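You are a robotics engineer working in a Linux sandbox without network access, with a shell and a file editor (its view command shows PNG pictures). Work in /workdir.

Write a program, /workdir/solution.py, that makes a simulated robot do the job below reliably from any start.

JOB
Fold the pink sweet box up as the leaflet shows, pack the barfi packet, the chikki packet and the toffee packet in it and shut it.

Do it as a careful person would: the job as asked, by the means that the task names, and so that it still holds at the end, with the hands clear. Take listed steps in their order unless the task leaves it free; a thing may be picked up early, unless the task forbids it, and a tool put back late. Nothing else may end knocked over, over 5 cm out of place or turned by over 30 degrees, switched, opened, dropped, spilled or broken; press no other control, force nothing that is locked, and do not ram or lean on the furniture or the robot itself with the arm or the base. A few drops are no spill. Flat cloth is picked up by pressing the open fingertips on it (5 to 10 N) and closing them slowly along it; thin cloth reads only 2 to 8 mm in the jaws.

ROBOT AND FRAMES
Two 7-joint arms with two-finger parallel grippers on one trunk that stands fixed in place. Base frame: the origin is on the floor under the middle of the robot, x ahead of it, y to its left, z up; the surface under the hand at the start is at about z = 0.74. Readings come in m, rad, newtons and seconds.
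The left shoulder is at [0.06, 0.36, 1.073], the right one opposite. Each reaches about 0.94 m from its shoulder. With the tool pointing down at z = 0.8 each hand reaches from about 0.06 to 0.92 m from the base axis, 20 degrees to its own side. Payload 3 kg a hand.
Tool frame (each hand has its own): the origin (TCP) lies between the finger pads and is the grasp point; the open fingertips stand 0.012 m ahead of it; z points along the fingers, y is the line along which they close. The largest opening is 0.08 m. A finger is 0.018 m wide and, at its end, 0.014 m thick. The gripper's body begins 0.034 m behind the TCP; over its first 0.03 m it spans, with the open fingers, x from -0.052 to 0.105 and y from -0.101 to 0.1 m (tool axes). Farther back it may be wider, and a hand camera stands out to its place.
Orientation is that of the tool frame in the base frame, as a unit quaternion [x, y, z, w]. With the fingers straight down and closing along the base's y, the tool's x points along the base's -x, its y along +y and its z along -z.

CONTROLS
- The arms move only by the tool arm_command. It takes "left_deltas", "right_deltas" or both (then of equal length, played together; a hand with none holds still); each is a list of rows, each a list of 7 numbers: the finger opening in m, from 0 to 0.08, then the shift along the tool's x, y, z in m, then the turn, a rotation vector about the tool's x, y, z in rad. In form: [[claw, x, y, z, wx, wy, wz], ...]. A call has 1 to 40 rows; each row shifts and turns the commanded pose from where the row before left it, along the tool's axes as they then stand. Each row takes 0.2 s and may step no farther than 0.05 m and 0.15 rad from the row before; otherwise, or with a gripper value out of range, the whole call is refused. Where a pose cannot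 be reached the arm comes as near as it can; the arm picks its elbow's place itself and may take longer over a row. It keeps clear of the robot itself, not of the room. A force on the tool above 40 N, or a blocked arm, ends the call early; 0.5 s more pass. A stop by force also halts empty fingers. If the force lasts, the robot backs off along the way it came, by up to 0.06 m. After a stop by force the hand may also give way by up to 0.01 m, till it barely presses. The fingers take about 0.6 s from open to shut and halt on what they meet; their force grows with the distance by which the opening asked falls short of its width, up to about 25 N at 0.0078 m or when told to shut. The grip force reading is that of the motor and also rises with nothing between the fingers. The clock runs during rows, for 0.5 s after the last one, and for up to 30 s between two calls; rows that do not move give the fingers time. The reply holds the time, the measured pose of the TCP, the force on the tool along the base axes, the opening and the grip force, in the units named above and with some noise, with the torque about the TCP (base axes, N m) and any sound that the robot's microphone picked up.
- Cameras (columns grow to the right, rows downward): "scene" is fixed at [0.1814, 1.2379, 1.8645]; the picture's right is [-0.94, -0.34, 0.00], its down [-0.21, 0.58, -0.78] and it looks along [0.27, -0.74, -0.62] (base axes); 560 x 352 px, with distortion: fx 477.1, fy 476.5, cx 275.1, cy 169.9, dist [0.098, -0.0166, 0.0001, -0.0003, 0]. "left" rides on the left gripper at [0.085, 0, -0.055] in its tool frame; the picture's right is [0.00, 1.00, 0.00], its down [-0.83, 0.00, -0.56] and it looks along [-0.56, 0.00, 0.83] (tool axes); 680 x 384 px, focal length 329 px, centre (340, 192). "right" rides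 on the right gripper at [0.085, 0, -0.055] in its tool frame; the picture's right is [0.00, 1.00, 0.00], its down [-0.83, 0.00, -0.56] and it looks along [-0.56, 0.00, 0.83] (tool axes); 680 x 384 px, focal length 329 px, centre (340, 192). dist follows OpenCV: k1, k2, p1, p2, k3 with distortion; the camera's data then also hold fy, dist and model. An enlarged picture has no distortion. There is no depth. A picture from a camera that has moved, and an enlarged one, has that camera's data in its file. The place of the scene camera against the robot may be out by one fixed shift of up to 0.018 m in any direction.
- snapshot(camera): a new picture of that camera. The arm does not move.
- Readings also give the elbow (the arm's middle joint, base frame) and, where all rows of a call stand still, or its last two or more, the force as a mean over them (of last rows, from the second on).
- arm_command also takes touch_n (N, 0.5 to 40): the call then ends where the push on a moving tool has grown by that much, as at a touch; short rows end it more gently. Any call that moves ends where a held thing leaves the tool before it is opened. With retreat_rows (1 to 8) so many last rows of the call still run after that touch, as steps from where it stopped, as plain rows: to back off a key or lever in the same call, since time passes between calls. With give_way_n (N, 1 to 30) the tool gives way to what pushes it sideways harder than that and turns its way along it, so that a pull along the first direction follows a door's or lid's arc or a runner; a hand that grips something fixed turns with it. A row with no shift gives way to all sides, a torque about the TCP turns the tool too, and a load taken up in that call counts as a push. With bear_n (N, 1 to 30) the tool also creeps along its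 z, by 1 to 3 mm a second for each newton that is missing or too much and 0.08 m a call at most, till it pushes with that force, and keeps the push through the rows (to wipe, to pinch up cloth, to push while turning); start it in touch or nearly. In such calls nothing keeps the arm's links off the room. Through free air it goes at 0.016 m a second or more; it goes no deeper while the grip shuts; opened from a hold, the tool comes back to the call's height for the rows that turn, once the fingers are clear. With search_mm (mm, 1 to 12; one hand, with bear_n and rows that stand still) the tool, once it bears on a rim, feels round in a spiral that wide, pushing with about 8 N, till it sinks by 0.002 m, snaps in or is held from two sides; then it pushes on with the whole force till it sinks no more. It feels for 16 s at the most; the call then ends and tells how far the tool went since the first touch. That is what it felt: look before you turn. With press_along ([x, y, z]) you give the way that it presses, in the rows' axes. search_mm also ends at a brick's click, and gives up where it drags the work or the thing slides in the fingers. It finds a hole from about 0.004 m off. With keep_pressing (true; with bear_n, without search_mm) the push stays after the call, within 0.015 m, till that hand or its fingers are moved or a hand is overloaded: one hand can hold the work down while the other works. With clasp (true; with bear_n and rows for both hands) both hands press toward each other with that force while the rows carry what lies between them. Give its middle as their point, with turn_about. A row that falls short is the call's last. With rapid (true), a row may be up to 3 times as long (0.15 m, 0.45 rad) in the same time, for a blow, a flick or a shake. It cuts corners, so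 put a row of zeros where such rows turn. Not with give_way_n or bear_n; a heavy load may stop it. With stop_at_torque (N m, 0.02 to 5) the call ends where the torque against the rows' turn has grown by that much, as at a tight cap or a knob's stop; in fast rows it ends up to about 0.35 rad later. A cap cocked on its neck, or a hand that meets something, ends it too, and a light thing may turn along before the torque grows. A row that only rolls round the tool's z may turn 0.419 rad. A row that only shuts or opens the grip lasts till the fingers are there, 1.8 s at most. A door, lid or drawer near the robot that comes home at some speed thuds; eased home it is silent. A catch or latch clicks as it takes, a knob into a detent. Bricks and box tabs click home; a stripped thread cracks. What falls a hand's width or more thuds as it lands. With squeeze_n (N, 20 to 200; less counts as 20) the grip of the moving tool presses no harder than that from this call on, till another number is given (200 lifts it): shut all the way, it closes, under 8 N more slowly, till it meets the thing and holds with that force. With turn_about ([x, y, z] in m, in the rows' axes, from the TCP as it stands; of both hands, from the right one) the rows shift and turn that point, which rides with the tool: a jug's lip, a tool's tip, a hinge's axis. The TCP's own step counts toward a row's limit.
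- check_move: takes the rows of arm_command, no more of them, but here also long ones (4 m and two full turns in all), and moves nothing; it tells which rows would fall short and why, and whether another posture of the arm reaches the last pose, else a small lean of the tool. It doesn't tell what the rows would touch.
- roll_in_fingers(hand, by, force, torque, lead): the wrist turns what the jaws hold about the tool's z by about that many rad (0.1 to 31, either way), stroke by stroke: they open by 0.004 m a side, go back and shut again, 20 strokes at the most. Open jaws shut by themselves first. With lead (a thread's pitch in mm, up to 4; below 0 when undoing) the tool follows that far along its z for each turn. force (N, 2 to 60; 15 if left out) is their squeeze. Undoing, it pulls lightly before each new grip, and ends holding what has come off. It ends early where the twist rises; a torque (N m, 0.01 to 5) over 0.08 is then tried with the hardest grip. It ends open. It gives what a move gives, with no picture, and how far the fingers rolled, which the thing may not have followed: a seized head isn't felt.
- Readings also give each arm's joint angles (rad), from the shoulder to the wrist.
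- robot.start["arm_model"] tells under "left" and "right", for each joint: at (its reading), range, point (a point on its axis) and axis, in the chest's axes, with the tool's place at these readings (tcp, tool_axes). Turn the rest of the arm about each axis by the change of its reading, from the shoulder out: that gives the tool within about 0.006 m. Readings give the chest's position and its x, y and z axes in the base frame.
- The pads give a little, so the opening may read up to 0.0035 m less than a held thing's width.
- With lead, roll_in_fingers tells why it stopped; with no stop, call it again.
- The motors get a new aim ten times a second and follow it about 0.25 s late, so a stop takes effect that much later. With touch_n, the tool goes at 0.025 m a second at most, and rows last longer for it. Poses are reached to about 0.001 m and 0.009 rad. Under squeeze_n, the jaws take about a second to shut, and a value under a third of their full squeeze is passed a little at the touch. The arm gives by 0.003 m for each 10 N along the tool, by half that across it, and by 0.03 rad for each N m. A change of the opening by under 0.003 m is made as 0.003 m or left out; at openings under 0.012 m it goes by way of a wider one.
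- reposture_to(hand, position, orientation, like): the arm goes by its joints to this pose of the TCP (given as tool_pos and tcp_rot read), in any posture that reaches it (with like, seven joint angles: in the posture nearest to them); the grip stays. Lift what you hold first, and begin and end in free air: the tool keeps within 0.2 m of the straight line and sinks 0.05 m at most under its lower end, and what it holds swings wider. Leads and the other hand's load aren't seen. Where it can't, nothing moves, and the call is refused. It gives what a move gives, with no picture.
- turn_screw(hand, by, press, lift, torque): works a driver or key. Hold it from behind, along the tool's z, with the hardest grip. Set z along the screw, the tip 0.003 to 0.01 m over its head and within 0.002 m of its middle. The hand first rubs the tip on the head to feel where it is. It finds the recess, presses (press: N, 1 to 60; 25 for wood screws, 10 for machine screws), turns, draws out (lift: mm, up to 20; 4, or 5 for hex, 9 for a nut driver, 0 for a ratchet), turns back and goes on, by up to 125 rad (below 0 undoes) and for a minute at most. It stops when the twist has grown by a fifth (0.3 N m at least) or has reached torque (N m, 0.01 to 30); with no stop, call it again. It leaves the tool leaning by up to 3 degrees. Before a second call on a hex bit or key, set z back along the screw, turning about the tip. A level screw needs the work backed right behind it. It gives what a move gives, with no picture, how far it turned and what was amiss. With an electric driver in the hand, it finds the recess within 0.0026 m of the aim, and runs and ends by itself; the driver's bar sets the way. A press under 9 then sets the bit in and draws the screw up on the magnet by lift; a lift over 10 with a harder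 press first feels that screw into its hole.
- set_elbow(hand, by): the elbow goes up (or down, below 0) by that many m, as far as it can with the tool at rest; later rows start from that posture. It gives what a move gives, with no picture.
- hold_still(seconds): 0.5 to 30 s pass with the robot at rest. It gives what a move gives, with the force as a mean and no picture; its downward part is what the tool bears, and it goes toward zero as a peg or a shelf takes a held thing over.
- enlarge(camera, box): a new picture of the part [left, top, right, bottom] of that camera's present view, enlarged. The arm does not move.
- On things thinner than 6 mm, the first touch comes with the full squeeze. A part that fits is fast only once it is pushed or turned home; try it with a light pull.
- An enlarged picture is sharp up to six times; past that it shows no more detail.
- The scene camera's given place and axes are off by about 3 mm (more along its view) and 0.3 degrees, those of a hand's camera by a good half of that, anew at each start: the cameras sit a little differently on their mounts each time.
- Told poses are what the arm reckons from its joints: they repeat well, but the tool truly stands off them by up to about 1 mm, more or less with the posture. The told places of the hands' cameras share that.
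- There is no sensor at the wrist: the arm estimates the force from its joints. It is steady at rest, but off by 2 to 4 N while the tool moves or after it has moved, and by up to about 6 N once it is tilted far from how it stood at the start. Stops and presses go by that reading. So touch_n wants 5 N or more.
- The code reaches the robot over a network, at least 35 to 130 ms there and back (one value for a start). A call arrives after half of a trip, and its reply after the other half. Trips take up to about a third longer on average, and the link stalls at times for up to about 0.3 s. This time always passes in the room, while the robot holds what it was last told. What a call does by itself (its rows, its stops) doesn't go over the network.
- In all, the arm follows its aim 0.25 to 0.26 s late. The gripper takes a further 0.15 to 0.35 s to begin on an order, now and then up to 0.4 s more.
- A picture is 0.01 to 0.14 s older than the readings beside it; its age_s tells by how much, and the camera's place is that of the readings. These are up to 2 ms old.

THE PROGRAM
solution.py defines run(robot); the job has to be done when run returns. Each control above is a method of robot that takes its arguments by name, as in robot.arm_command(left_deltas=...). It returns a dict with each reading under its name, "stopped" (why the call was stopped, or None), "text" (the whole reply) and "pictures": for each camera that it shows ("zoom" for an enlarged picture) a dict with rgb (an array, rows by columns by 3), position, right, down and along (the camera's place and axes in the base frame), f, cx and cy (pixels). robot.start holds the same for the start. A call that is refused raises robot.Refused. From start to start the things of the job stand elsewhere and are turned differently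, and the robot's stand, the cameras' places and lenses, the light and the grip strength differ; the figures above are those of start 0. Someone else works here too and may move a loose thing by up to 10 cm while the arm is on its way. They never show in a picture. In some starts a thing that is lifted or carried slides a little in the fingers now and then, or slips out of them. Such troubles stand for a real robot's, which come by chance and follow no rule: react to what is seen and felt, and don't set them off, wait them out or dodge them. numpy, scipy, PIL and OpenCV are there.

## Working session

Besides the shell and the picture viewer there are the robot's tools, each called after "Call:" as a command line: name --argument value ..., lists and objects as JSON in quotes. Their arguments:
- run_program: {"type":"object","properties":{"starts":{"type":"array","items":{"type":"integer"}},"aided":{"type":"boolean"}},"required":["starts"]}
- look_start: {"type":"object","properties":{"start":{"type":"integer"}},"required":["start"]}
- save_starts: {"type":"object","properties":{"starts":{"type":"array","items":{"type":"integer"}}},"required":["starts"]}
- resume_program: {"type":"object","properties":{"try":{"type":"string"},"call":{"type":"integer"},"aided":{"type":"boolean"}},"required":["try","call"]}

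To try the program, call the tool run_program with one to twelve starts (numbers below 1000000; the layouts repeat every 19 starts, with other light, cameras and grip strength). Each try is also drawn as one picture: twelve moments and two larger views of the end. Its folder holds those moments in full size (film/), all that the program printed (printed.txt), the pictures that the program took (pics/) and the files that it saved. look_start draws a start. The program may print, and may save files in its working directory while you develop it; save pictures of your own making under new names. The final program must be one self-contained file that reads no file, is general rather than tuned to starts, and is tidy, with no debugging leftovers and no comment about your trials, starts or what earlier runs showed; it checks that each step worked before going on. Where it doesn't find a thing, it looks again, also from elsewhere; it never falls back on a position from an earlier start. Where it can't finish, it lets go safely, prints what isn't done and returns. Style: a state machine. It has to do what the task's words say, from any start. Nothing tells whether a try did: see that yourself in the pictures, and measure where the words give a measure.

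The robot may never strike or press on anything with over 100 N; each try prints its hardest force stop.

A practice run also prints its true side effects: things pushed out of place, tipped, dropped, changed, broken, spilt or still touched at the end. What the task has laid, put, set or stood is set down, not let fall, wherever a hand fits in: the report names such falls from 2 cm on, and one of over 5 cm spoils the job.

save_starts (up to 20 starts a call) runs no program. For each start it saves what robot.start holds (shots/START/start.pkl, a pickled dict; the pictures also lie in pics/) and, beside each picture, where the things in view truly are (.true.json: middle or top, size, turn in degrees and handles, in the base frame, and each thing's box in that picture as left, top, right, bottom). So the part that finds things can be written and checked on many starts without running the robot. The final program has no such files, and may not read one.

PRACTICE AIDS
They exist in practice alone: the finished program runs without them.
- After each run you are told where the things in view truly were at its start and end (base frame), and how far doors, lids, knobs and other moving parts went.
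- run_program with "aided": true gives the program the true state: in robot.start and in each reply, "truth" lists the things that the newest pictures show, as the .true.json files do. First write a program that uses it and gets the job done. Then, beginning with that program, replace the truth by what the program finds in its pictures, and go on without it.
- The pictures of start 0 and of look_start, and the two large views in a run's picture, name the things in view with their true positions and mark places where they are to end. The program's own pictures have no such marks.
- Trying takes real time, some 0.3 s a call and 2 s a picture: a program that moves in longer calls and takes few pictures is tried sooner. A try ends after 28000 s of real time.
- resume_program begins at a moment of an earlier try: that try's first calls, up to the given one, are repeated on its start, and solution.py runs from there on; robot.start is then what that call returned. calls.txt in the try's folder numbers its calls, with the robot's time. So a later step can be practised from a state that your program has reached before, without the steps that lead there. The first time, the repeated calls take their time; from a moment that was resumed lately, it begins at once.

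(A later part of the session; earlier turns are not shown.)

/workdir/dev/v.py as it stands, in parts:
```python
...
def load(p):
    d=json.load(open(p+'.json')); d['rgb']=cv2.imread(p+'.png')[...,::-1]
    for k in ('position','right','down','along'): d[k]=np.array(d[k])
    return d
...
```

```bash
cd /workdir; for r in 029 030 031; do echo == $r; grep -v 'stopped in row' runs/${r}_start0/log.txt | cut -c1-190 | head -70; done
```

```text
== 029
 astride t=148.2 l [ 52.4 127.6  41.6] F[-0.5  1.9 -0.8] g44.0 e[0 0 0] F=89.1 lbe=-5.5 lfe=-1.0 lw=-0.5 rbe=-7.4 rfe=-1.0 box[ 2 -3  2] -1 0
 ear30 t=150.5 l [ 25.2 127.7  42.3] F[ 1.7  2.8 -0.1] g23.8 e[0 0 0] B=93.7 F=89.3 lbe=22.0 lfe=-1.0 lw=-1.1 rbe=-7.4 rfe=-1.0 box[ 1 -2  2] 0 0
 ear60 t=152.8 l [ 19.8 103.6  43. ] F[2.7 2.5 0.7] g20.0 e[0 0 0] B=87.6 F=89.3 lbe=56.9 lfe=-1.0 lw=-1.3 rbe=-7.4 rfe=-1.0 box[ 1 -2  1] 0 0
 ear90 t=154.4 l [19.3 83.4 40.5] F[-1.   3.4  0. ] g20.0 e[0 0 1] B=84.8 F=89.3 lbe=86.1 lfe=-1.0 lw=-1.4 rbe=-7.4 rfe=-1.0 box[ 1 -2  1] 0 0
 ear148 t=156.8 l [33.4 46.4 40.6] F[-0.5  2.9 -0.4] g20.0 e[0 0 1] B=71.4 F=89.3 lbe=145.2 lfe=-1.0 lw=-1.4 rfe=-1.0 box[ 1 -2  1] 0 0
 dwell t=163.3 l [33.3 46.6 40.7] F[-0.3  2.8 -0.4] g20.0 e[0 0 0] B=71.2 F=89.3 lbe=144.7 lfe=-1.0 lw=-1.4 rbe=-7.4 box[ 1 -2  1] 0 0
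 off t=166.4 l [-10.6  82.3 100.1] F[-0.8  0.9 -0.2] g19.8 e[0 0 0] B=71.2 F=89.3 lbe=84.7 lfe=-1.0 lw=-1.4 rbe=-7.4 box[ 1 -2  1] 0 0
 swept t=174.9 l [-48.4  81.7  35.9] F[0.4 2.  0.1] g59.7 e[0 0 0] B=71.2 F=89.2 lbe=84.7 lfe=116.0 lw=-1.4 rbe=-7.4 box[ 1 -2  1] 0 0
 shut t=177.5 l [-43.   67.1  36. ] F[ 0.4 -0.1  0. ] g23.5 e[0 0 0] B=71.2 F=89.3 lbe=84.7 lfe=146.4 lw=-1.4 rbe=-7.4 box[ 1 -2  2] 0 0
 dwell t=185.1 l [-43.   67.2  36. ] F[ 0.5 -0.3  0. ] g23.5 e[0 0 0] B=71.2 F=89.3 lbe=84.7 lfe=146.3 lw=-1.4 rbe=-7.4 box[ 1 -2  2] 0 0
 open t=188.0 l [-45.  113.1  35.9] F[-0.1  0.   1.5] g40.5 e[0 0 0] B=71.2 F=89.2 lbe=84.7 lfe=85.9 lw=-1.4 rbe=-7.4 box[ 1 -2  2] 0 0
 off t=189.4 l [-44.8 113.2  99.2] F[ 2.6 -0.6 -0.4] g40.5 e[0 0 0] B=71.2 F=89.2 lbe=84.7 lfe=85.9 lw=-1.4 rbe=-7.4 box[ 1 -2  1] 0 0
swap t=196.1 F=83.2 lbe=84.7 lfe=85.9 lw=-1.4 rbe=-7.4 rfe=-1.0 box[ 0 -3  1] 0 0
 grip t=199.4 l [-54.7  62.3  46.3] F[1.7 0.2 0.7] g3.0 e[0 0 0] B=71.0 F=89.0 lbe=84.7 lfe=85.9 lw=-1.4 rfe=-1.0 box[ 0 -1  2] 0 0
hold t=201.1 l [-54.5  62.2  45.5] F[-0.2  0.6 12.1] g3.0 e[0 0 0] B=71.0 F=89.6 lbe=84.7 lfe=85.9 lw=-1.4 rfe=-1.0 box[ 0 -1  2] 0 0
 astride t=203.5 r [  55.6 -131.8   44.6] F[ 4.4 -6.5  3.2] g44.2 e[ 0 -1 -1] B=76.3 F=89.9 lbe=84.6 lfe=85.9 lw=-1.3 rbe=-3.8 rfe=-1.0 box[5 6 2] 5 0
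 ear30 t=205.7 r [  25.1 -126.3   43.1] F[ 0.6  0.9 -0.6] g24.3 e[0 0 0] B=80.4 F=89.6 lbe=84.6 lfe=85.8 lw=-1.3 rbe=-0.6 rfe=-1.0 box[1 2 2] 1 0
 ear60 t=208.1 r [  19.3 -101.3   43.5] F[ 0.8 -0.8  0.9] g21.3 e[0 0 0] B=80.3 F=89.8 lbe=84.6 lfe=85.8 rbe=-0.6 rfe=-1.0 box[0 1 2] 1 0
 ear90 t=210.2 r [ 17.9 -80.3  41.6] F[0.2 1.2 0.5] g21.3 e[0 0 0] B=80.3 F=89.7 lbe=84.6 lfe=85.8 rbe=-0.6 rfe=-1.0 box[0 1 2] 1 0
 ear148 t=213.1 r [ 33.7 -45.3  41.5] F[0.2 0.9 0.6] g21.3 e[0 0 0] B=73.1 F=89.8 lbe=84.6 lfe=85.8 rbe=-0.6 rfe=-1.0 box[0 1 2] 1 0
 dwell t=219.7 r [ 33.7 -45.5  41.5] F[0.1 0.8 0.6] g21.3 e[0 0 0] B=73.1 F=89.7 T=0.7 lbe=84.6 lfe=85.8 lw=-1.3 rbe=-0.6 box[0 1 2] 1 0
 off t=222.7 r [-10.5 -81.7 101.9] F[ 1.7  1.  -0.7] g21.3 e[0 0 0] B=73.1 F=89.7 T=0.7 lbe=84.6 lfe=85.8 lw=-1.3 rbe=-0.6 box[0 1 2] 1 0
 swept t=231.2 r [-49.  -81.2  36.7] F[ 1.3 -1.3  1.4] g60.5 e[0 0 0] B=73.1 F=89.6 T=0.7 lbe=84.6 lfe=85.8 lw=-1.3 rbe=-0.6 box[1 1 2] 1 0
 shut t=233.8 r [-43.2 -66.8  36.6] F[-1.2 -1.4  0.4] g24.0 e[0 0 0] B=73.1 F=89.8 T=0.7 lbe=84.5 lfe=85.8 lw=-1.3 rbe=-0.6 box[0 1 2] 0 0
 dwell t=241.3 r [-43.  -66.8  36.6] F[-1.2 -0.4  0.3] g24.0 e[0 0 0] B=73.1 F=89.8 T=0.7 lbe=84.5 lfe=85.8 lw=-1.3 rbe=-0.6 box[0 1 2] 1 0
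 open t=244.2 r [ -44.8 -111.7   36.9] F[1.1 3.2 2. ] g40.0 e[0 0 0] B=73.1 F=89.6 T=0.7 lbe=84.5 lfe=85.8 lw=-1.3 rbe=-0.6 box[0 1 1] 0 0
 off t=245.6 r [ -45.3 -112.6   98.7] F[1.6 0.5 2. ] g40.0 e[0 0 0] B=73.1 F=89.6 T=0.7 lbe=84.5 lfe=85.8 lw=-1.3 rbe=-0.6 box[0 1 2] 0 0
 pulled t=250.0 r [  42.7 -122.   126.6] F[ 2.7 -0.2  0.2] g80.0 e[0 0 0] B=92.6 F=90.1 L=2.7 lbe=84.5 lfe=85.8 lw=-1.3 rbe=-0.6 rfe=86.7 rw=5.8 box[0 0 2] 0 1
 off t=252.1 r [  84.6 -174.8  131. ] F[0.5 1.7 0.8] g80.0 e[0 0 0] B=85.1 F=89.6 L=1.4 lbe=84.5 lfe=85.8 lw=-1.3 rbe=-0.6 rw=1.3 box[0 0 1] 0 0
ears t=252.1 B=85.1 F=89.6 L=1.4 lbe=84.5 lfe=85.8 lw=-1.3 rbe=-0.6 rw=1.3 box[0 0 2] 0 0
 in t=260.2 r [   0.9 -227.3    2.8] F[ 0.6 -2.3  2.7] g64.5 e[0 0 0] B=84.8 F=89.6 L=1.4 lbe=84.5 lfe=85.8 lw=-1.3 box[0 0 2] 0 0
 up t=264.2 r [   0.5 -145.5   58.8] F[-0.1  0.7  1.2] g65.0 e[0 0 0] B=84.8 F=89.6 lbe=84.5 lfe=85.8 lw=-1.3 rbe=-0.6 rfe=86.7 rw=1.2 box[0 0 1] 0 0
 rel t=265.9 r [   0.  -175.    63.6] F[-0.1  1.4  2.2] g65.0 e[0 0 0] B=84.8 F=89.6 lbe=84.5 lfe=85.8 lw=-1.3 rbe=-0.6 rfe=86.7 rw=1.2 box[0 0 2] 0 0
 up t=271.0 r [   0.8 -230.9   30. ] F[ 0.2  2.2 -0.8] g65.0 e[0 0 0] B=84.8 F=89.6 L=1.4 lbe=84.5 lfe=85.8 lw=-1.3 box[0 0 2] 0 0
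 roll t=276.4 r [  -3.3 -130.8   76. ] F[1.2 0.  0.3] g65.0 e[0 0 0] B=84.7 F=89.6 lbe=84.5 lfe=85.8 lw=-1.3 rbe=-0.6 rfe=86.7 rw=1.2 box[0 0 2] 0 0
 roll t=278.5 r [ -2.6 -74.2  70.1] F[ 1.9 -0.9 -2.1] g65.0 e[0 0 0] B=84.7 F=89.5 L=1.4 lbe=84.5 lfe=85.8 lw=-1.3 rbe=-0.6 rfe=86.7 rw=1.2 box[0 0 2] 0 0
 roll t=282.0 r [ -3.2 -83.2  38.6] F[0.8 1.6 1.6] g28.0 e[0 0 0] B=84.7 F=89.5 L=1.4 lbe=84.5 lfe=85.8 rbe=-0.6 rfe=86.7 rw=1.2 box[0 0 2] 0 0
 low t=283.4 r [ -3.1 -80.2  28. ] F[ 0.8 -0.1  2.4] g31.0 e[0 0 0] B=84.7 F=89.5 L=1.4 lbe=84.5 lfe=85.8 rbe=-0.6 rfe=86.7 rw=1.2 box[0 0 2] 0 0
 shut t=285.9 r [ -3.1 -86.8  27.8] F[-1.2 -1.6  2.5] g3.0 e[0 0 0] B=84.7 F=89.4 L=1.4 lbe=84.5 lfe=85.8 rbe=-0.6 rfe=93.1 rw=1.2 box[0 0 2] 0 0
 lam4 t=287.9 r [ -2.8 -90.5  29.3] F[ 1.   1.5 -5.4] g3.5 e[-1  0  0] B=84.5 F=88.8 L=1.3 lbe=84.5 lfe=85.8 rbe=-0.6 rfe=88.3 rw=1.2 box[1 0 2] 0 0
 lam0 t=289.9 r [ -2.7 -90.2  28. ] F[2.1 0.  1.6] g2.7 e[0 0 0] B=84.5 F=89.2 L=1.3 lbe=84.5 lfe=85.8 rbe=-0.6 rfe=90.0 rw=1.2 box[0 0 2] 0 0
 open t=292.8 r [ -2.7 -88.1  30.2] F[ 0.1  0.1 -1. ] g23.8 e[0 0 0] B=84.5 F=89.3 L=1.3 lbe=84.5 lfe=85.8 rbe=-0.6 rfe=86.7 rw=1.2 box[1 0 2] 0 0
 off t=294.1 r [ -3.1 -88.8 110. ] F[-0.6 -0.6 -1.2] g23.8 e[0 0 0] B=84.5 F=89.3 L=1.3 T=0.7 lbe=84.5 lfe=85.8 rbe=-0.6 rfe=86.7 rw=1.2 box[1 0 2] 0 0
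end t=294.1 B=84.5 F=89.3 L=1.3 T=0.7 lbe=84.5 lfe=85.8 rbe=-0.6 rfe=86.7 rw=1.2 box[1 0 1] 0 0
== 030
 astride t=203.4 r [  41.7 -129.7   42.2] F[2.8 0.5 0.4] g80.0 e[0 0 0] B=71.0 F=89.5 lbe=84.7 lfe=85.9 rbe=-7.4 rfe=-1.0 box[ 0 -1  2] 0 0
 ear30 t=206.7 r [  25.2 -126.6   43.2] F[ 2.3 -0.5  0.2] g24.5 e[0 0 0] B=92.2 F=89.7 lbe=84.7 lfe=85.9 rbe=21.2 rfe=-1.0 rw=-1.0 box[-1 -2  2] 0 0
 ear60 t=209.0 r [  19.  -101.8   43.4] F[ 1.3 -0.5  1.6] g19.0 e[0 0 0] B=87.4 F=89.6 lbe=84.7 lfe=85.9 rbe=61.7 rfe=-1.0 rw=-1.3 box[ 0 -1  2] 0 0
 ear90 t=211.2 r [ 19.4 -82.   41.4] F[ 0.8 -1.4  2.3] g19.0 e[0 0 0] B=84.2 F=89.5 lbe=84.7 lfe=85.9 rbe=91.4 rfe=-1.0 rw=-1.3 box[ 0 -1  1] 0 0
 ear151 t=214.2 r [ 34.6 -44.2  41.3] F[-0.4 -1.2  0.8] g19.0 e[0 0 0] B=68.8 F=89.5 lbe=84.7 lfe=85.9 rbe=149.5 rfe=-1.0 rw=-1.3 box[ 0 -1  2] 0 0
 dwell t=220.7 r [ 35.  -43.8  41.3] F[ 0.  -1.   0.9] g19.0 e[0 0 0] B=67.8 F=89.5 lbe=84.7 lfe=85.9 lw=-1.3 rbe=149.3 rw=-1.3 box[ 0 -1  2] 0 0
 off t=224.0 r [-10.7 -81.7 101. ] F[ 0.1 -0.1 -0.3] g19.0 e[0 0 0] B=68.2 F=89.5 lbe=84.7 lfe=85.9 lw=-1.3 rbe=87.5 rw=-1.3 box[ 0 -1  2] 0 0
 swept t=232.6 r [-49.1 -80.1  36.1] F[ 1.2 -0.4  0. ] g60.0 e[0 0 0] B=68.2 F=89.3 lbe=84.6 lfe=85.9 lw=-1.3 rbe=87.5 rw=-1.3 box[1 0 2] 1 0
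 shut t=235.2 r [-43.7 -65.7  36.6] F[ 0.4  0.3 -0.4] g23.5 e[0 0 0] B=68.3 F=89.5 lbe=84.6 lfe=85.9 lw=-1.3 rbe=87.5 rw=-1.3 box[1 0 2] 0 0
 dwell t=242.8 r [-43.7 -65.8  36.5] F[ 0.1  0.7 -0.7] g23.5 e[0 0 0] B=68.3 F=89.5 lbe=84.6 lfe=85.9 lw=-1.3 rbe=87.5 rw=-1.3 box[1 0 2] 0 0
 open t=245.7 r [ -45.3 -112.5   36.3] F[1.9 1.5 2.4] g39.5 e[0 0 0] B=68.3 F=89.4 lbe=84.6 lfe=85.9 lw=-1.3 rbe=87.5 rw=-1.3 box[ 0 -1  2] 0 0
 off t=247.8 r [ -44.3 -112.4   98.6] F[0.3 1.  1.9] g39.5 e[0 0 0] B=68.3 F=89.4 lbe=84.6 lfe=85.9 lw=-1.3 rbe=87.5 rw=-1.3 box[ 0 -1  1] 0 0
 pulled t=253.0 r [  42.4 -122.5  126.4] F[3.8 2.1 1.7] g79.8 e[0 0 0] B=92.5 F=90.2 L=2.4 lbe=84.6 lfe=85.9 lw=-1.3 rbe=87.5 rfe=87.3 rw=6.2 box[ 0 -1  2] 0 1
 off t=255.0 r [  84.9 -174.2  131. ] F[0.9 0.8 0.8] g79.5 e[0 0 0] B=85.3 F=89.6 L=1.4 lbe=84.6 lfe=85.9 lw=-1.3 rbe=87.5 rw=1.4 box[ 0 -1  2] 0 0
ears t=255.0 B=85.3 F=89.6 L=1.4 lbe=84.6 lfe=85.9 lw=-1.3 rbe=87.5 rw=1.4 box[ 0 -1  2] 0 0
 table t=261.4 r [  -0.3 -243.4    0.1] F[-2.8  0.2  5.9] g64.5 e[1 0 0] B=85.2 F=89.5 L=1.4 lbe=84.6 lfe=85.9 lw=-1.3 box[ 0 -1  2] 0 0
 level t=262.2 r [  -0.4 -243.6    1. ] F[-1.8  0.2  1.6] g64.5 e[0 0 0] B=85.2 F=89.5 L=1.4 lbe=84.6 lfe=85.9 lw=-1.3 box[ 0 -1  2] 0 0
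 in t=264.1 r [   0.4 -238.4    0.8] F[-0.6 -6.7  2. ] g63.3 e[0 0 0] B=85.1 F=89.6 L=1.4 lbe=84.6 lfe=85.9 lw=-1.3 box[0 0 1] 0 0
 up t=267.9 r [  -0.1 -201.4   68.5] F[ 0.9 -2.8  0.5] g64.0 e[0 0 0] B=85.0 F=89.7 L=1.4 lbe=84.6 lfe=85.9 lw=-1.3 ri=18.7 ro=1.4 rt=41.4 rw=1.4 box[0 1 2] 0 0
 rel t=269.5 r [  -1.  -230.5   73. ] F[-1.1  1.5  0.7] g64.5 e[0 0 0] B=84.9 F=89.7 L=1.4 lbe=84.6 lfe=85.9 lw=-1.3 rfe=87.3 ri=3.8 rt=14.9 box[0 1 2] 0 0
 lifted t=269.5 r [  -1.  -276.5   73.1] F[-1.1  1.5  0.7] g64.5 e[0 0 0] B=84.9 F=89.7 L=1.4 lbe=84.6 lfe=85.9 lw=-1.3 rfe=87.3 ri=3.8 rt=14.9 box[0 1 2] 0 0
 up t=274.0 r [   0.7 -231.8   29.6] F[ 0.4  0.3 -0.5] g64.5 e[0 0 0] B=84.9 F=89.6 L=1.4 lbe=84.6 lfe=85.9 lw=-1.3 ri=6.5 ro=2.0 rt=19.0 box[0 0 1] 0 0
 roll t=279.4 r [  -3.  -130.9   75.5] F[ 0.6 -0.7  0.5] g64.5 e[0 0 0] B=84.5 F=89.6 lbe=84.6 lfe=85.9 lw=-1.3 rbe=87.5 rfe=87.3 ri=16.8 ro=45.2 rt=69.6 rw=1.4 box[0 0 1] 0 0
 roll t=281.6 r [ -3.3 -74.5  69.4] F[ 1.4 -0.8  0.2] g65.0 e[0 0 0] B=84.4 F=89.6 L=1.3 lbe=84.6 lfe=85.9 rbe=88.8 rfe=89.2 ri=11.2 ro=86.1 rt=62.6 rw=1.4 box[0 0 1] 0 0
 roll t=284.1 r [ -3.3 -83.5  38.6] F[-1.   2.3  3.3] g28.0 e[0 0 0] B=84.8 F=89.5 L=1.1 lbe=84.6 lfe=85.9 rbe=89.4 rfe=89.5 ri=60.7 ro=89.5 rt=94.7 rw=1.4 box[0 0 1] 0 0
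 low t=285.5 r [ -3.5 -80.4  28.1] F[0.2 0.8 4.5] g31.0 e[0 0 0] B=84.9 F=89.5 L=1.1 lbe=84.6 lfe=85.9 rbe=89.3 rfe=89.4 ri=60.9 ro=89.1 rt=94.5 rw=1.4 box[0 0 1] 0 0
 shut t=287.5 r [ -2.7 -87.1  29.3] F[-2.3 -1.   8.1] g14.3 e[0 0 0] B=85.2 F=89.4 L=1.1 lbe=84.6 lfe=85.9 rbe=90.0 rfe=90.0 ri=101.0 ro=90.3 rt=71.7 rw=1.4 box[0 0 1] 0 0
 lam4 t=289.5 r [ -3.1 -89.7  29.8] F[-1.5  3.6  0.6] g9.5 e[-1  0  0] B=85.1 F=89.4 L=1.1 lbe=84.6 lfe=85.9 rbe=89.5 rfe=89.5 ri=111.9 ro=90.0 rt=68.1 rw=1.4 box[ 0 -1  1] 0 0
 lam0 t=291.6 r [ -3.  -90.5  29.6] F[-3.5 -0.4  7.5] g9.2 e[0 0 0] B=85.1 F=89.4 L=1.1 lbe=84.6 lfe=85.9 rbe=89.5 rfe=89.5 ri=108.0 ro=90.0 rt=72.1 rw=1.4 box[ 0 -1  1] 0 0
 open t=294.4 r [ -3.2 -88.6  29.6] F[0.1 1.  0.7] g24.3 e[0 0 0] B=85.1 F=89.4 L=1.1 lbe=84.6 lfe=85.9 rbe=89.5 rfe=89.5 ri=104.8 ro=89.8 rt=74.4 rw=1.4 box[ 0 -1  1] 0 0
 off t=296.1 r [ -3.2 -88.7 110.2] F[-0.9  0.5  0.7] g24.3 e[0 0 0] B=85.1 F=89.4 L=1.1 lbe=84.6 lfe=85.9 rbe=89.5 rfe=89.5 ri=104.5 ro=89.8 rt=74.7 rw=1.4 box[ 0 -1  2] 0 0
end t=296.1 B=85.1 F=89.4 L=1.1 lbe=84.6 lfe=85.9 rbe=89.5 rfe=89.5 ri=104.5 ro=89.8 rt=74.7 rw=1.4 box[ 0 -1  2] 0 0
== 031
 seat74 t=299.5 r [ -2.7 -87.5  75.4] F[0.2 0.8 4.9] g0.0 e[0 0 0] B=85.1 F=89.4 L=1.1 lbe=84.6 lfe=85.9 rbe=89.5 rfe=89.5 ri=101.0 ro=89.7 rt=78.3 rw=1.3 box[ 0 -1  1] 0 0
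  >> heard: click, click
 seat72 t=300.2 r [ -2.8 -87.3  74.5] F[-0.9 -0.6  8. ] g0.0 e[0 0 0] B=86.2 F=89.4 L=1.1 lbe=84.6 lfe=85.9 rbe=89.5 rfe=89.5 ri=97.8 ro=89.7 rt=81.6 rw=1.3 box[ 0 -1  1] 0 0 heard:click, cl
 off t=301.3 r [ -3.2 -88.2 107.5] F[0.8 1.9 0. ] g0.0 e[0 0 0] B=87.9 F=89.5 L=1.0 lbe=84.6 lfe=85.9 rbe=89.5 rfe=89.5 ri=97.8 ro=89.7 rt=81.6 rw=1.3 box[ 0 -1  2] 0 0
swap t=309.7 B=87.9 F=89.7 L=1.0 T=0.7 lbe=84.6 lfe=85.9 rbe=89.5 ri=97.8 ro=89.7 rt=81.6 rw=1.3 box[-1  0  1] 0 0
 grip t=312.8 r [-55.  -61.5  45.9] F[0.3 0.  1.8] g3.0 e[0 0 0] B=88.0 F=89.8 L=1.0 T=0.7 lbe=84.6 lfe=85.8 rbe=89.5 ri=97.8 ro=89.7 rt=81.6 rw=1.3 box[0 0 2] 0 0
hold t=314.5 r [-55.1 -61.3  45.9] F[ 0.9  0.5 10.1] g3.0 e[0 0 0] B=88.0 F=89.9 L=1.0 T=0.7 lbe=84.6 lfe=85.8 rbe=89.5 ri=97.8 ro=89.7 rt=81.6 rw=1.3 box[0 0 2] 0 0
 table t=320.0 l [  1.2 244.1   0.5] F[0.3 4.1 4.1] g64.5 e[0 0 0] B=88.0 F=89.9 L=1.0 T=0.7 lbe=84.6 lfe=85.8 rbe=89.5 ri=97.8 ro=89.7 rt=81.6 rw=1.3 box[0 0 2] 0 0
 level t=320.8 l [  1.2 243.9   0.5] F[0.6 0.8 0.4] g65.0 e[0 0 0] B=88.0 F=89.9 L=1.0 T=0.7 lbe=84.6 lfe=85.8 rbe=89.5 ri=97.8 ro=89.7 rt=81.6 rw=1.3 box[0 0 2] 0 0
 in t=322.8 l [  1.3 238.    1.1] F[ 1.5  6.5 -0.1] g63.5 e[0 0 0] B=88.0 F=89.9 L=1.0 T=0.7 lbe=84.6 lfe=85.8 rbe=89.5 ri=97.8 ro=89.7 rt=81.6 rw=1.3 box[ 0 -1  2] 0 0
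 up t=326.5 l [  0.6 204.3  68.4] F[0.7 3.4 1.8] g64.5 e[0 0 0] B=88.0 F=89.9 L=1.0 T=0.7 lbe=84.6 lfe=85.8 li=16.7 lo=3.3 lt=39.2 rbe=89.5 ri=97.8 ro=89.7 rt=81.6 rw=1.3 box[ 0 -2  1] 0 0
 rel t=328.1 l [  1.  232.8  73.5] F[ 2.5 -0.9 -1.3] g65.0 e[0 0 0] B=88.0 F=89.8 L=1.0 T=0.7 lbe=84.6 lfe=85.8 li=2.6 lt=14.4 rbe=89.5 ri=97.8 ro=89.7 rt=81.6 rw=1.3 box[ 0 -2  2] 0 0
 lifted t=328.1 l [  1.  278.8  73.3] F[ 2.5 -0.9 -1.3] g65.0 e[0 0 0] B=88.0 F=89.8 L=1.0 T=0.7 lbe=84.6 lfe=85.8 li=2.6 lt=14.4 ri=97.8 ro=89.7 rt=81.6 rw=1.3 box[ 0 -2  1] 0 0
 up t=332.5 l [  0.3 231.9  29.7] F[0.1 1.8 0.2] g64.8 e[0 0 0] B=88.0 F=89.8 L=1.0 T=0.7 lbe=84.6 lfe=85.8 li=5.3 lo=2.0 lt=19.4 ri=97.8 ro=89.7 rt=81.6 rw=1.3 box[ 0 -2  2] 0 0
 roll t=337.8 l [ -3.8 131.7  74.5] F[ 0.6  3.4 -0.5] g65.0 e[0 0 0] B=88.0 F=89.8 L=1.0 T=0.7 lbe=84.6 lfe=85.8 li=15.4 lo=43.2 lt=72.6 ri=97.8 ro=89.7 rt=81.6 rw=1.3 box[ 0 -1  1] 0 0
 roll t=340.0 l [-4.5 74.5 69.3] F[ 0.8  1.8 -1.4] g65.3 e[0 0 0] B=88.0 F=89.8 L=1.0 T=0.7 lbe=89.0 lfe=89.1 li=9.6 lo=85.1 lt=65.7 ri=97.8 ro=89.7 rt=81.6 rw=1.3 box[ 0 -1  1] 0 0
 roll t=342.6 l [-3.5 83.4 38.1] F[ 1.6 -1.7  2.5] g26.0 e[0 0 0] B=88.1 F=89.8 L=1.0 T=0.7 lbe=89.4 lfe=89.4 li=59.3 lo=89.1 lt=98.2 ri=97.8 ro=89.7 rt=81.6 rw=1.3 box[ 0 -1  1] 0 0
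 low t=343.9 l [-4.3 81.4 27.9] F[-0.3  1.6  1.6] g30.5 e[0 0 0] B=88.1 F=89.8 L=1.0 T=0.7 lbe=89.4 lfe=89.4 li=59.7 lo=89.1 lt=97.9 ri=97.8 ro=89.7 rt=81.6 rw=1.3 box[-1 -1  1] 0 0
 shut t=345.9 l [-4.5 85.5 29.2] F[-1.3  0.9  5.9] g16.8 e[-1  0  0] B=88.1 F=89.7 L=1.0 T=0.7 lbe=89.8 lfe=89.8 li=93.2 lo=90.2 lt=76.4 ri=97.8 ro=89.7 rt=81.6 rw=1.3 box[-1 -1  1] 0 0
 lam4 t=348.0 l [-4.6 89.8 29.4] F[ 0.3 -5.  -1.6] g9.7 e[1 0 0] B=87.6 F=89.3 L=0.8 T=0.7 lbe=89.5 lfe=89.5 li=103.7 lo=89.8 lt=76.5 ri=97.8 ro=89.7 rt=81.6 rw=1.3 box[0 0 2] 0 0
  >> heard: click, click
 lam0 t=350.0 l [-4.5 90.4 29.2] F[-1.2  1.   7.2] g9.5 e[0 0 0] B=88.9 F=89.4 L=0.8 T=0.7 lbe=89.5 lfe=89.5 li=100.1 lo=90.0 lt=80.2 ri=97.8 ro=89.7 rt=81.6 rw=1.3 box[0 0 1] 0 0
 open t=352.8 l [-4.1 89.3 29.3] F[ 1.4  0.3 -0.5] g24.5 e[0 0 0] B=89.2 F=89.6 L=0.8 T=0.7 lbe=89.5 lfe=89.5 li=98.6 lo=89.7 lt=80.7 ri=97.8 ro=89.7 rt=81.6 rw=1.3 box[0 0 2] 0 0
 off t=354.4 l [ -4.8  88.6 109.8] F[0.6 1.4 0.2] g24.5 e[0 0 0] B=89.2 F=89.6 L=0.8 T=0.7 lbe=89.5 lfe=89.5 li=98.6 lo=89.7 lt=80.7 ri=97.8 ro=89.7 rt=81.6 rw=1.3 box[0 0 2] 0 0
 seat74 t=357.8 l [-2.5 88.1 75.4] F[-1.2 -0.2  2.7] g0.0 e[0 0 0] B=89.2 F=89.6 L=0.8 T=0.7 lbe=89.5 lfe=89.5 li=98.6 lo=89.7 lt=80.7 ri=97.8 ro=89.7 rt=81.6 rw=1.3 box[0 0 1] 0 0
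 seat72 t=358.6 l [-2.4 87.9 75.2] F[-2.1  1.   6.8] g0.0 e[0 0 0] B=89.3 F=89.6 L=0.8 T=0.7 lbe=89.5 lfe=89.5 li=98.6 lo=89.8 lt=80.7 ri=97.8 ro=89.7 rt=81.6 rw=1.3 box[0 0 1] 0 0
 seat70 t=359.4 l [-2.2 87.1 74.5] F[-4.4  1.1 11.6] g0.0 e[0 0 0] B=89.3 F=89.6 L=0.8 T=0.7 lbe=89.8 lfe=89.8 li=97.4 lo=90.3 lt=82.0 ri=97.8 ro=89.7 rt=81.6 rw=1.3 box[0 0 1] 0 0
 seat68 t=360.1 l [-2.2 87.3 74.1] F[-4.2  0.9 15.8] g0.0 e[0 0 0] B=89.3 F=89.6 L=0.8 T=0.7 lbe=89.5 lfe=89.5 li=92.1 lo=89.9 lt=87.3 ri=97.8 ro=89.7 rt=81.6 rw=1.3 box[0 0 1] 0 0
 seat66 t=360.9 l [-2.3 87.3 73.9] F[-5.4  1.  18.5] g0.0 e[0 0 0] B=89.3 F=89.6 L=0.8 T=0.7 lbe=89.5 lfe=89.5 li=90.9 lo=90.0 lt=89.4 ri=97.8 ro=89.7 rt=81.6 rw=1.3 box[0 0 1] 0 0
 off t=362.0 l [ -2.5  88.1 101.7] F[-0.2  1.3  0.5] g0.0 e[0 0 0] B=89.3 F=89.6 L=0.8 T=0.7 lbe=89.5 lfe=89.5 li=90.2 lo=89.6 lt=89.2 ri=97.8 ro=89.7 rt=81.6 rw=1.3 box[0 0 1] 0 0
```

```bash
cd /workdir; for r in 013 014 015 016 017 018; do echo == $r; sed -n '/^def run(robot)/,$p' runs/${r}_start0/solution.py | cut -c1-200|head -14; done; for r in 033 034; do echo == $r; grep -v 'stopped in row' runs/${r}_start0/log.txt | grep -v elbow | sed -E 's/ (lbe|lfe|li|lo|lt|rbe|rfe|ri|ro|rt)=[-0-9.]+//g' | cut -c1-170 | head -40; done
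```

```text
== 013
def run(robot):
    A=Arms(robot); true_frame(A)
    RH=ori(-90,(0,-15)); v=50
    A.cmd['right']=A.W((71,-56,-6),ori(-89.4,(0,-15)))
    R,pad,g=ori(90,(8,0)),(0,13.5,12),0
    z=1
    def arc(a,r,phi=0): return (-54-r*np.cos(D(a))-1.3*np.sin(D(a)),v,z+r*np.sin(D(a))),ori(90,(phi,0))
    A.path('left',[arc(30,90,0),((-135,v,8),ori(90))],pt=pad)
    A.path('left',[((-122,v,8),ori(90))],pt=pad,step=0.004);A.show('under','left',pad)
    def off():
        p=A.where('left',pad)
        A.path('left',[((p[0]-25,v,p[2]+20),ori(90)),((p[0]-40,v,85),ori(90)),((-135,v,85),ori(90))],pt=pad,step=0.01);A.show('off','left',pad)
        A.last=robot.hold_still(seconds=3); A.show('wait')
        A.go('left',(-135,v,20),ori(90),pt=pad)
== 014
def run(robot):
    A=Arms(robot); true_frame(A)
    RH=ori(-90,(0,-15)); v=50
    A.cmd['right']=A.W((71,-56,-6),ori(-89.4,(0,-15)))
    R,pad,g=ori(90,(8,0)),(0,13.5,12),0
    z=1
    def arc(a,r,phi=0): return (-54-r*np.cos(D(a))-1.3*np.sin(D(a)),v,z+r*np.sin(D(a))),ori(90,(phi,0))
    A.path('left',[arc(30,90,0),((-135,v,8),ori(90))],pt=pad)
    A.path('left',[((-122,v,8),ori(90))],pt=pad,step=0.004);A.show('under','left',pad)
    def off():
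        p=A.where('left',pad)
        A.path('left',[((p[0]-25,v,p[2]+20),ori(90)),((p[0]-40,v,85),ori(90)),((-135,v,85),ori(90))],pt=pad,step=0.01);A.show('off','left',pad)
        A.go('left',(-135,v,20),ori(90),pt=pad)
    for n in (0,5,10,30,60,120):
== 015
def run(robot):
    A=Arms(robot); true_frame(A); v=55
    pad=(0,-13.5,12); z=1; A.show('start')
    def arc(a,r,phi=0): return (-54-r*np.cos(D(a))+1.3*np.sin(D(a)),v,z+r*np.sin(D(a))+1.3*np.cos(D(a))),ori(90,(phi,0))
    A.path('left',[((-140,v,90),ori(90)),arc(80,90),arc(70,58)],pt=pad)
    for low in (48,38,28,18,8,0):
        for dw in (0,8):
            A.path('left',[arc(a,58,0) for a in range(68,low-1,-5)],pt=pad,step=0.008);A.show(f'push{low}','left',pad)
            if dw: A.last=robot.hold_still(seconds=dw)
            A.path('left',[arc(a,58,0) for a in range(low,69,10)],pt=pad,step=0.008);A.show(f'  rel dw{dw}')
== 016
def run(robot):
    A=Arms(robot); true_frame(A)
    RH=ori(-90)
    A.run({'right':[(*A.W((40,-20,100),RH),0.08)],'left':[(*A.W((-60,200,200),ori(90)),0.0)]})
    A.go('right',(40,-20,8),RH); A.show('pre','right')
    A.go('right',(40,-20,-5),RH,step=0.003,touch_n=5); A.show('touch','right')
    z0=A.where('right')[2]
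    x=40
    for dz in (2,4,7):
        A.go('right',(x,-20,z0-dz),RH,step=0.003); A.show(f'press{dz}','right')
        for k in (1,1,3,5,-1,-1,-3,-5):
            x-=k; A.go('right',(x,-20,z0-dz),RH,step=0.002); A.show(f' drag{x}','right')
    A.go('right',(x,-20,z0-4),RH,step=0.003)
    R2=Rz(D(10.7))@RH
== 017
def run(robot):
    A=Arms(robot); true_frame(A)
    RH=ori(-90,(0,-15))
    A.run({'right':[(*A.W((60,-50,100),RH),0.08)],'left':[(*A.W((-150,60,120),ori(90)),0.08)]})
    hold(A,'right',(60,-50,5),RH,27)
    edge_lift(A,'left',(-54,40),(-1,0),70.4,ori(90),N=10)
    rise(A,'right',30); true_frame(A)
    hold(A,'right',(135,-55,5),RH,27,top=25)
    fold(A,'left',(-54,50),(-1,0),70.4,ori(90),max(8,A.angles()['F']),138)
    rise(A,'left',120); rise(A,'right',60); A.snap('scene'); true_frame(A)
    for s in (1,-1):
        w,o=HAND[s],HAND[-s]
        RH=ori(-90*s,(0,-15*s))
        A.run({o:[(*A.W((110,-60*s,100),RH),0.08)],w:[(*A.W((90,200*s,120),ori(180)),0.08)]})
== 018
def run(robot):
    A=Arms(robot); true_frame(A)
    RH=ori(-90,(0,-15))
    A.run({'right':[(*A.W((60,-50,100),RH),0.08)],'left':[(*A.W((-150,60,120),ori(90)),0.08)]})
    hold(A,'right',(60,-50,5),RH,27,pre=(2,0))
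    edge_lift(A,'left',(-54,40),(-1,0),70.4,ori(90),N=10)
    rise(A,'right',30); true_frame(A)
    hold(A,'right',(135,-55,5),RH,25,top=25)
    fold(A,'left',(-54,50),(-1,0),70.4,ori(90),max(8,A.angles()['F']),142)
    rise(A,'left',120); A.snap('scene'); true_frame(A)
    front_ear(A,1)
    rise(A,'right',30); A.snap('scene'); true_frame(A)
    hold(A,'right',(75,-50,5),RH,25,top=25)
    A.go('left',(0,250,150),ori(180))
== 033
 behind t=367.7 l [112.9 129.  132.8] F[-0.3  2.8 -1.4] g59.7 e[0 0 0] B=89.3 F=89.8 L=0.8 lw=-1.3 rw=1.3 box[0 0 2] 0 0
 w30 t=370.2 l [ 71.6 123.8 133.5] F[ 0.2  3.4 -2.1] g59.5 e[0 0 0] B=91.1 F=90.8 lw=23.8 rw=1.3 box[0 0 3] 0 1
 w60 t=371.6 l [ 53.5 109.  132.6] F[ 0.5  2.1 -2.6] g59.7 e[0 0 0] B=91.1 F=91.1 L=3.2 lw=54.8 box[0 0 4] 0 2
 w90 t=373.2 l [ 47.7  86.  133. ] F[-1.7  2.3 -3.7] g59.7 e[0 0 0] F=91.1 L=1.6 T=0.7 lw=88.4 box[0 0 3] 0 2
 w120 t=374.5 l [ 48.4  65.9 133.4] F[-0.1  5.  -0.8] g59.7 e[0 0 0] F=90.6 L=1.0 T=0.7 lw=121.5 box[0 0 3] -1 1
 w156 t=375.9 l [ 46.4  49.5 132.6] F[ 1.2  4.  -1.3] g19.0 e[0 0 0] F=89.7 L=1.0 T=0.7 lw=154.7 box[ 1 -1  2] -1 0
 dwell t=382.4 l [ 46.4  49.4 132.7] F[ 0.6  3.6 -1.2] g19.0 e[0 0 0] F=89.7 L=0.8 T=0.7 lw=154.8 box[ 1 -1  2] -1 0
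 off t=385.8 l [ 21.4 189.7 170.6] F[-0.7  1.3 -1.3] g59.7 e[0 0 0] B=90.1 F=89.8 T=0.7 lw=91.2 box[0 0 2] 0 0
 grip t=396.5 l [-54.9  25.8  45.9] F[ 1.4  0.2 -0.9] g3.0 e[0 0 0] B=90.1 F=89.9 T=0.7 lw=91.2 box[-2  0  2] 0 0
hold t=398.2 l [-54.5  25.8  45.8] F[ 0.5 -0.4 12.1] g3.0 e[0 0 0] B=90.1 F=90.2 T=0.7 lw=91.2 box[-2  0  2] 0 0
  >> the right forearm leant on something, up to 50 N
 behind t=400.9 r [  38.2 -183.2  162.4] F[1.7 0.4 0.1] g60.0 e[0 0 0] B=90.1 F=90.2 lw=91.2 rw=1.3 box[-1 -1  2] 0 0
  >> the right forearm leant on something, up to 20 N
 w30 t=402.3 r [  46.8 -173.4  159. ] F[ 0.9  0.2 -0.3] g60.0 e[0 0 0] B=90.1 F=90.2 lw=91.2 rw=1.3 box[-1 -1  2] 0 0
  >> the right forearm leant on something, up to 28 N
 w60 t=403.2 r [  45.7 -169.2  159.7] F[ 2.3  0.  -0.6] g60.0 e[0 0 0] B=90.1 F=90.2 lw=91.2 rw=1.3 box[-2 -1  2] 0 0
  >> the right forearm leant on something, up to 38 N
  >> hardest press of base, trunk or arm so far: 38 N
 w90 t=404.1 r [  44.9 -163.3  159.7] F[ 2.8 -2.  -1. ] g60.0 e[0 0 0] B=90.1 F=90.1 lw=91.2 rw=1.3 box[-2 -1  2] 0 0
  >> the right forearm leant on something, up to 28 N
  >> hardest press of base, trunk or arm so far: 38 N
 w120 t=405.0 r [  44.9 -161.3  160.2] F[ 2.6 -0.9 -1.2] g60.0 e[0 0 0] B=90.1 F=90.1 lw=91.2 rw=1.3 box[-2 -1  2] 0 0
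  >> the right forearm leant on something, up to 29 N
  >> hardest press of base, trunk or arm so far: 38 N
 w156 t=405.9 r [  45.2 -159.7  160.7] F[ 2.2 -0.4 -0.5] g52.0 e[0 0 0] B=90.1 F=90.1 lw=91.2 rw=1.3 box[-2 -1  2] 0 0
 dwell t=412.4 r [  45.2 -159.7  160.8] F[ 2.1 -0.2 -0.3] g52.0 e[0 0 0] B=90.1 F=90.1 lw=91.2 rw=1.3 box[-1 -1  2] 0 0
  >> the right forearm leant on something, up to 28 N
  >> hardest press of base, trunk or arm so far: 38 N
 off t=413.4 r [  44.9 -155.9  160.7] F[1.8 0.4 0.2] g40.0 e[0 0 0] B=90.1 F=90.1 lw=91.2 rw=1.3 box[-1 -1  2] 0 0
  >> the right forearm leant on something, up to 17 N
  >> hardest press of base, trunk or arm so far: 38 N
  >> hardest press of base, trunk or arm so far: 38 N
  >> hardest press of base, trunk or arm so far: 38 N
  >> hardest press of base, trunk or arm so far: 38 N
  >> hardest press of base, trunk or arm so far: 38 N
  >> hardest press of base, trunk or arm so far: 38 N
  >> hardest press of base, trunk or arm so far: 38 N
  >> hardest press of base, trunk or arm so far: 38 N
 grip t=425.1 r [-53.3 -35.2  46.2] F[0.1 0.5 1.4] g3.0 e[0 0 0] B=90.0 F=90.2 rw=1.3 box[ 1 -1  2] 0 0
  >> hardest press of base, trunk or arm so far: 38 N
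== 034
 lean t=401.6 r [  38.8 -189.1  169.6] F[ 3.3 -0.8  0.5] g60.0 e[0 0 0] E[ 27 -34 132] B=90.1 F=90.3 T=0.7 lw=91.2 box[-1  1  2] 0 0
 lean t=404.0 r [  38.9 -189.3  169.2] F[ 2.  -0.5 -1. ] g60.0 e[0 0 0] E[ 28 -35 131] B=90.1 F=90.3 T=0.7 lw=91.2 box[-1  1  2] 0 0
 lean t=406.3 r [  39.7 -190.1  170.8] F[2.3 1.7 0. ] g60.0 e[0 0 0] E[ 29 -34 130] B=90.1 F=90.3 T=0.7 lw=91.2 box[-1  1  2] 0 0
 behind t=409.5 r [ 113.4 -129.5  132.8] F[ 2.2  0.9 -2.7] g60.0 e[0 0 0] E[ 36 -33 121] B=90.1 F=90.3 T=0.7 lw=91.2 rw=1.3 box[-1  1  2] 0 0
 w30 t=411.9 r [  71.9 -125.1  132.8] F[ 5.1 -2.4 -3.3] g59.7 e[0 0 0] E[ 34 -33 123] B=91.1 F=91.0 L=4.1 T=0.7 lw=91.2 rw=21.4 box[-1  1  3] 0 1
 w60 t=413.3 r [  54.  -110.   132.4] F[ 4.2 -0.4 -1.8] g59.7 e[0 0 0] E[ 34 -32 124] B=91.1 F=91.1 L=2.4 T=0.7 lw=91.2 rw=54.0 box[-1  1  3] 0 1
 w90 t=414.9 r [ 48.  -86.9 132.9] F[ 3.3 -0.8 -2.4] g60.0 e[0 0 0] E[ 34 -31 124] B=91.0 F=91.0 L=0.7 T=0.7 lw=91.2 rw=87.2 box[-1  1  3] 0 1
 w120 t=416.2 r [ 48.6 -66.  132.9] F[ 2.2  0.1 -1.4] g60.0 e[0 0 0] E[ 34 -30 123] B=90.8 F=90.5 L=0.8 T=0.7 lw=91.2 rw=122.2 box[0 1 2] 0 0
 w158 t=417.6 r [ 47.6 -49.2 132.4] F[ 3.4 -2.2 -1.2] g15.5 e[0 0 0] E[ 34 -30 123] B=89.8 F=90.0 T=0.7 lw=91.2 rw=159.7 box[0 1 2] 0 0
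 dwell t=424.1 r [ 48.  -49.  132.7] F[ 2.8 -0.6 -1.1] g16.5 e[0 0 0] E[ 34 -30 123] B=89.8 F=89.9 T=0.7 lw=91.2 rw=158.4 box[0 1 2] 0 0
 off t=427.4 r [  21.  -191.4  168.9] F[ 1.8  0.8 -0.7] g60.0 e[0 0 0] E[ 25 -30 134] B=89.9 F=90.0 T=0.7 lw=91.2 rw=93.0 box[0 1 2] 0 0
 t=429.0 r [ -69.5 -150.   190.3] F[0.8 0.7 0.2] g60.0 e[0 0 0] E[ 18 -27 136] B=89.9 F=90.0 T=0.7 lw=91.2 rw=93.0 box[0 1 2] 0 0
 grip t=439.9 r [-54.3 -32.9  46.2] F[-0.6  0.4  0.8] g3.0 e[0 0 0] E[ 26 -18 126] B=89.9 F=90.1 T=0.7 lw=91.1 rw=88.1 box[0 1 1] 0 0
hold t=442.4 r [-54.4 -32.9  46.2] F[ 0.3 -0.1 10.5] g3.0 e[0 0 0] E[ 26 -18 126] B=89.9 F=90.2 T=0.7 lw=91.1 rw=88.1 box[0 1 2] 0 0
 grip t=446.3 l [ 54.4  37.9 209. ] F[2.9 1.9 0. ] g3.0 e[0 0 0] E[ 22  30 135] B=89.9 F=90.1 lw=91.1 rw=88.1 box[0 1 2] 0 0
 L30 t=448.1 l [106.6  37.2 199.1] F[-0.8  0.9  7.8] g3.0 e[0 0 0] E[ 26  29 132] B=84.4 F=89.9 L=-19.1 T=23.1 lw=91.1 rw=88.1 box[0 1 1] 0 0
 L60 t=449.8 l [146.2  36.7 160.4] F[ 2.2 -0.7  4.9] g2.7 e[0 0 0] E[ 30  28 128] B=88.0 F=89.9 L=-55.7 T=57.2 lw=91.1 rw=88.1 box[0 1 1] 0 0
 L90 t=451.7 l [160.5  37.2 106.5] F[ 1.9 -0.4  3.6] g3.0 e[0 0 0] E[ 32  28 125] B=89.0 F=89.9 L=-87.9 T=88.9 lw=91.1 rw=88.1 box[0 1 1] 0 0
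 L108 t=454.1 l [143.2  37.7  70.4] F[2.  1.3 1.9] g3.0 e[0 0 0] E[ 32  34 127] B=88.9 F=90.0 L=-106.8 T=129.8 lw=91.1 rw=88.1 box[-1  1  1] 0 0
 dwell t=460.6 l [143.   37.7  70.1] F[2.6 1.  1.8] g3.0 e[0 0 0] E[ 32  34 127] B=88.9 F=90.0 L=-107.0 T=129.9 lw=91.1 rw=88.1 box[-1  1  1] 0 0
 back t=462.9 l [152.9  37.4 139.3] F[-0.7  1.8 -1.5] g3.0 e[0 0 0] E[ 33  36 126] B=89.7 F=90.0 L=-70.3 T=70.8 lw=91.1 rw=88.1 box[-1  1  1] 0 0
 off t=465.6 l [152.2  37.3 219.5] F[0.1 1.3 0.3] g40.0 e[0 0 0] E[ 30  36 129] B=89.6 F=90.0 L=-66.2 T=70.6 lw=91.1 box[-1  1  1] 0 0
end t=476.5 r [ -49.3 -249.4  249.9] F[0.1 1.2 0.8] g30.0 e[0 0 0] E[ 15 -31 138] lw=91.1 rw=88.1 box[-1  1  1] 0 0
```

```bash
cd /workdir; cat dev/lay.py | head -30; python3 - <<'E'
import json,pickle,numpy as np
for i in range(19):
    T={t['name']:t for c in ('scene','left','right') for t in json.load(open(f'shots/{i}/pics/000_{c}.true.json'))['things']}
    st=pickle.load(open(f'shots/{i}/start.pkl','rb'))
    o=f"{i} "
    for k,t in T.items():
        if k=='pink sweet box' or not k.startswith('pink'):
            o+=f"{k.split()[0]}({t['centre'][0]*1000:.0f},{t['centre'][1]*1000:.0f},{t['yaw']+(90 if k[0]=='p' else 0):.0f}) "
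    print(o,'L',np.round(np.array(st['left_tool_pos'])*1000).astype(int),'R',np.round(np.array(st['right_tool_pos'])*1000).astype(int))
E
```

```text
import cv2,numpy as np,pickle
def project(c,P):
    d=P-c['position'];z=d@c['along'];x=(d@c['right'])/z;y=(d@c['down'])/z
    if 'dist' in c:
        k1,k2,p1,p2,k3=c['dist'];r2=x*x+y*y;f=1+k1*r2+k2*r2*r2+k3*r2**3
        f=np.where(r2>1.2,50,f)
        x,y=x*f+2*p1*x*y+p2*(r2+2*x*x),y*f+p1*(r2+2*y*y)+2*p2*x*y
    return c['f']*x+c['cx']-.5,c.get('fy',c['f'])*y+c['cy']-.5,z
s=0.0035
xs=np.arange(1.1,0.25,-s);ys=np.arange(0.6,-0.6,-s)
P=np.stack([*np.meshgrid(xs,ys,indexing='ij'),np.full((len(xs),len(ys)),0.742)],-1)
T=[]
for i in range(19):
    st=pickle.load(open(f'shots/{i}/start.pkl','rb'));c=st['pictures']['scene']
    u,v,z=project(c,P)
    w=cv2.remap(c['rgb'][...,::-1].copy(),u.astype('f4'),v.astype('f4'),cv2.INTER_LINEAR)
    for x in (0.4,0.6,0.8,1.0): cv2.line(w,(0,int((1.1-x)/s)),(999,int((1.1-x)/s)),(255,255,0),1)
    for y in (-0.2,0,0.2): cv2.line(w,(int((0.6-y)/s),0),(int((0.6-y)/s),999),(255,255,0),1)
    cv2.putText(w,str(i),(3,20),0,0.7,(0,255,255),2);T.append(w)
T.append(T[0]*0)
cv2.imwrite('pics/m.png',np.vstack([np.hstack(T[r*4:r*4+4]) for r in range(5)]))
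0 pink(569,142,-11) barfi(665,-184,156) chikki(631,-262,156) toffee(596,-340,156)  L [638 172 979] R [ 469 -254 1055]
1 pink(513,113,-27) barfi(475,-241,-129) chikki(541,-295,-129) toffee(607,-348,-129) sweets(541,-295,-129)  L [ 582  132 1078] R [ 560 -390 1014]
2 pink(531,116,0) barfi(737,-143,172) chikki(726,-227,172) toffee(714,-311,172)  L [ 543  148 1028] R [ 493 -237 1024]
3 pink(527,127,4) barfi(584,-203,-175) chikki(592,-288,-175) toffee(599,-372,-175) sweets(592,-288,-175) sweet(941,141,-85)  L [ 652  170 1019] R [ 545 -347 1041]
4 pink(425,73,10) barfi(611,-385,11) chikki(595,-302,11) toffee(579,-218,11)  L [ 480   69 1006] R [ 487 -324 1080]
5 pink(436,131,-7) barfi(441,-342,-39) chikki(494,-276,-39) toffee(547,-209,-39) sweets(494,-276,-39) sweet(887,59,-104)  L [ 675  114 1005] R [ 468 -302 1021]
6 pink(612,230,47) barfi(692,-379,15) chikki(670,-297,15) toffee(648,-215,15) sweets(670,-297,15)  L [ 524  222 1034] R [ 506 -197 1015]
7 pink(571,1,-13) barfi(555,-308,-153) chikki(594,-384,-153) toffee(632,-460,-153) sweets(594,-384,-153)  L [480  74 994] R [ 428 -354 1022]
8 pink(537,-13,-7) barfi(653,-377,-83) chikki(738,-366,-83) toffee(822,-355,-83)  L [634 123 976] R [ 443 -443 1054]
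9 pink(506,162,44) barfi(426,-218,-147) chikki(472,-290,-147) toffee(518,-361,-147) sweets(472,-290,-147) sweet(840,29,-99)  L [ 655  131 1056] R [ 577 -266 1024]
10 pink(524,172,2) barfi(546,-348,-38) chikki(598,-281,-38) toffee(650,-214,-38) sweets(598,-281,-38)  L [638 185 993] R [ 592 -270 1026]
11 pink(427,113,18) barfi(688,-272,96) chikki(603,-281,96) toffee(519,-290,96) sweets(603,-281,96)  L [ 479   81 1063] R [ 561 -365 1005]
12 pink(421,148,7) barfi(682,-280,98) chikki(598,-291,98) toffee(513,-302,98) sweet(894,102,-93) sweets(598,-291,98)  L [ 667  201 1016] R [ 529 -335 1043]
13 pink(431,59,18) barfi(515,-452,-55) chikki(585,-404,-55) toffee(655,-355,-55) sweets(585,-404,-55) sweet(842,-20,-90)  L [ 588  100 1065] R [ 452 -345 1000]
14 pink(603,183,1) barfi(720,-184,156) chikki(685,-261,156) toffee(650,-339,156) sweets(685,-261,156)  L [ 590  181 1057] R [ 480 -226  976]
15 pink(467,102,14) barfi(707,-167,177) chikki(702,-252,177) toffee(698,-337,177) sweets(702,-252,177)  L [ 538  192 1023] R [ 542 -342 1030]
16 pink(422,163,20) barfi(586,-140,177) chikki(582,-225,177) toffee(577,-310,177)  L [505 218 984] R [ 555 -309 1060]
17 pink(508,132,-19) barfi(490,-208,-139) chikki(545,-272,-139) toffee(601,-336,-139) sweets(545,-272,-139)  L [ 671  178 1000] R [ 515 -284 1065]
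18 pink(522,78,-19) barfi(475,-304,-114) chikki(553,-338,-114) toffee(631,-372,-114) sweets(553,-338,-114) sweet(942,30,-90)  L [ 670  145 1069] R [ 477 -425 1035]
```

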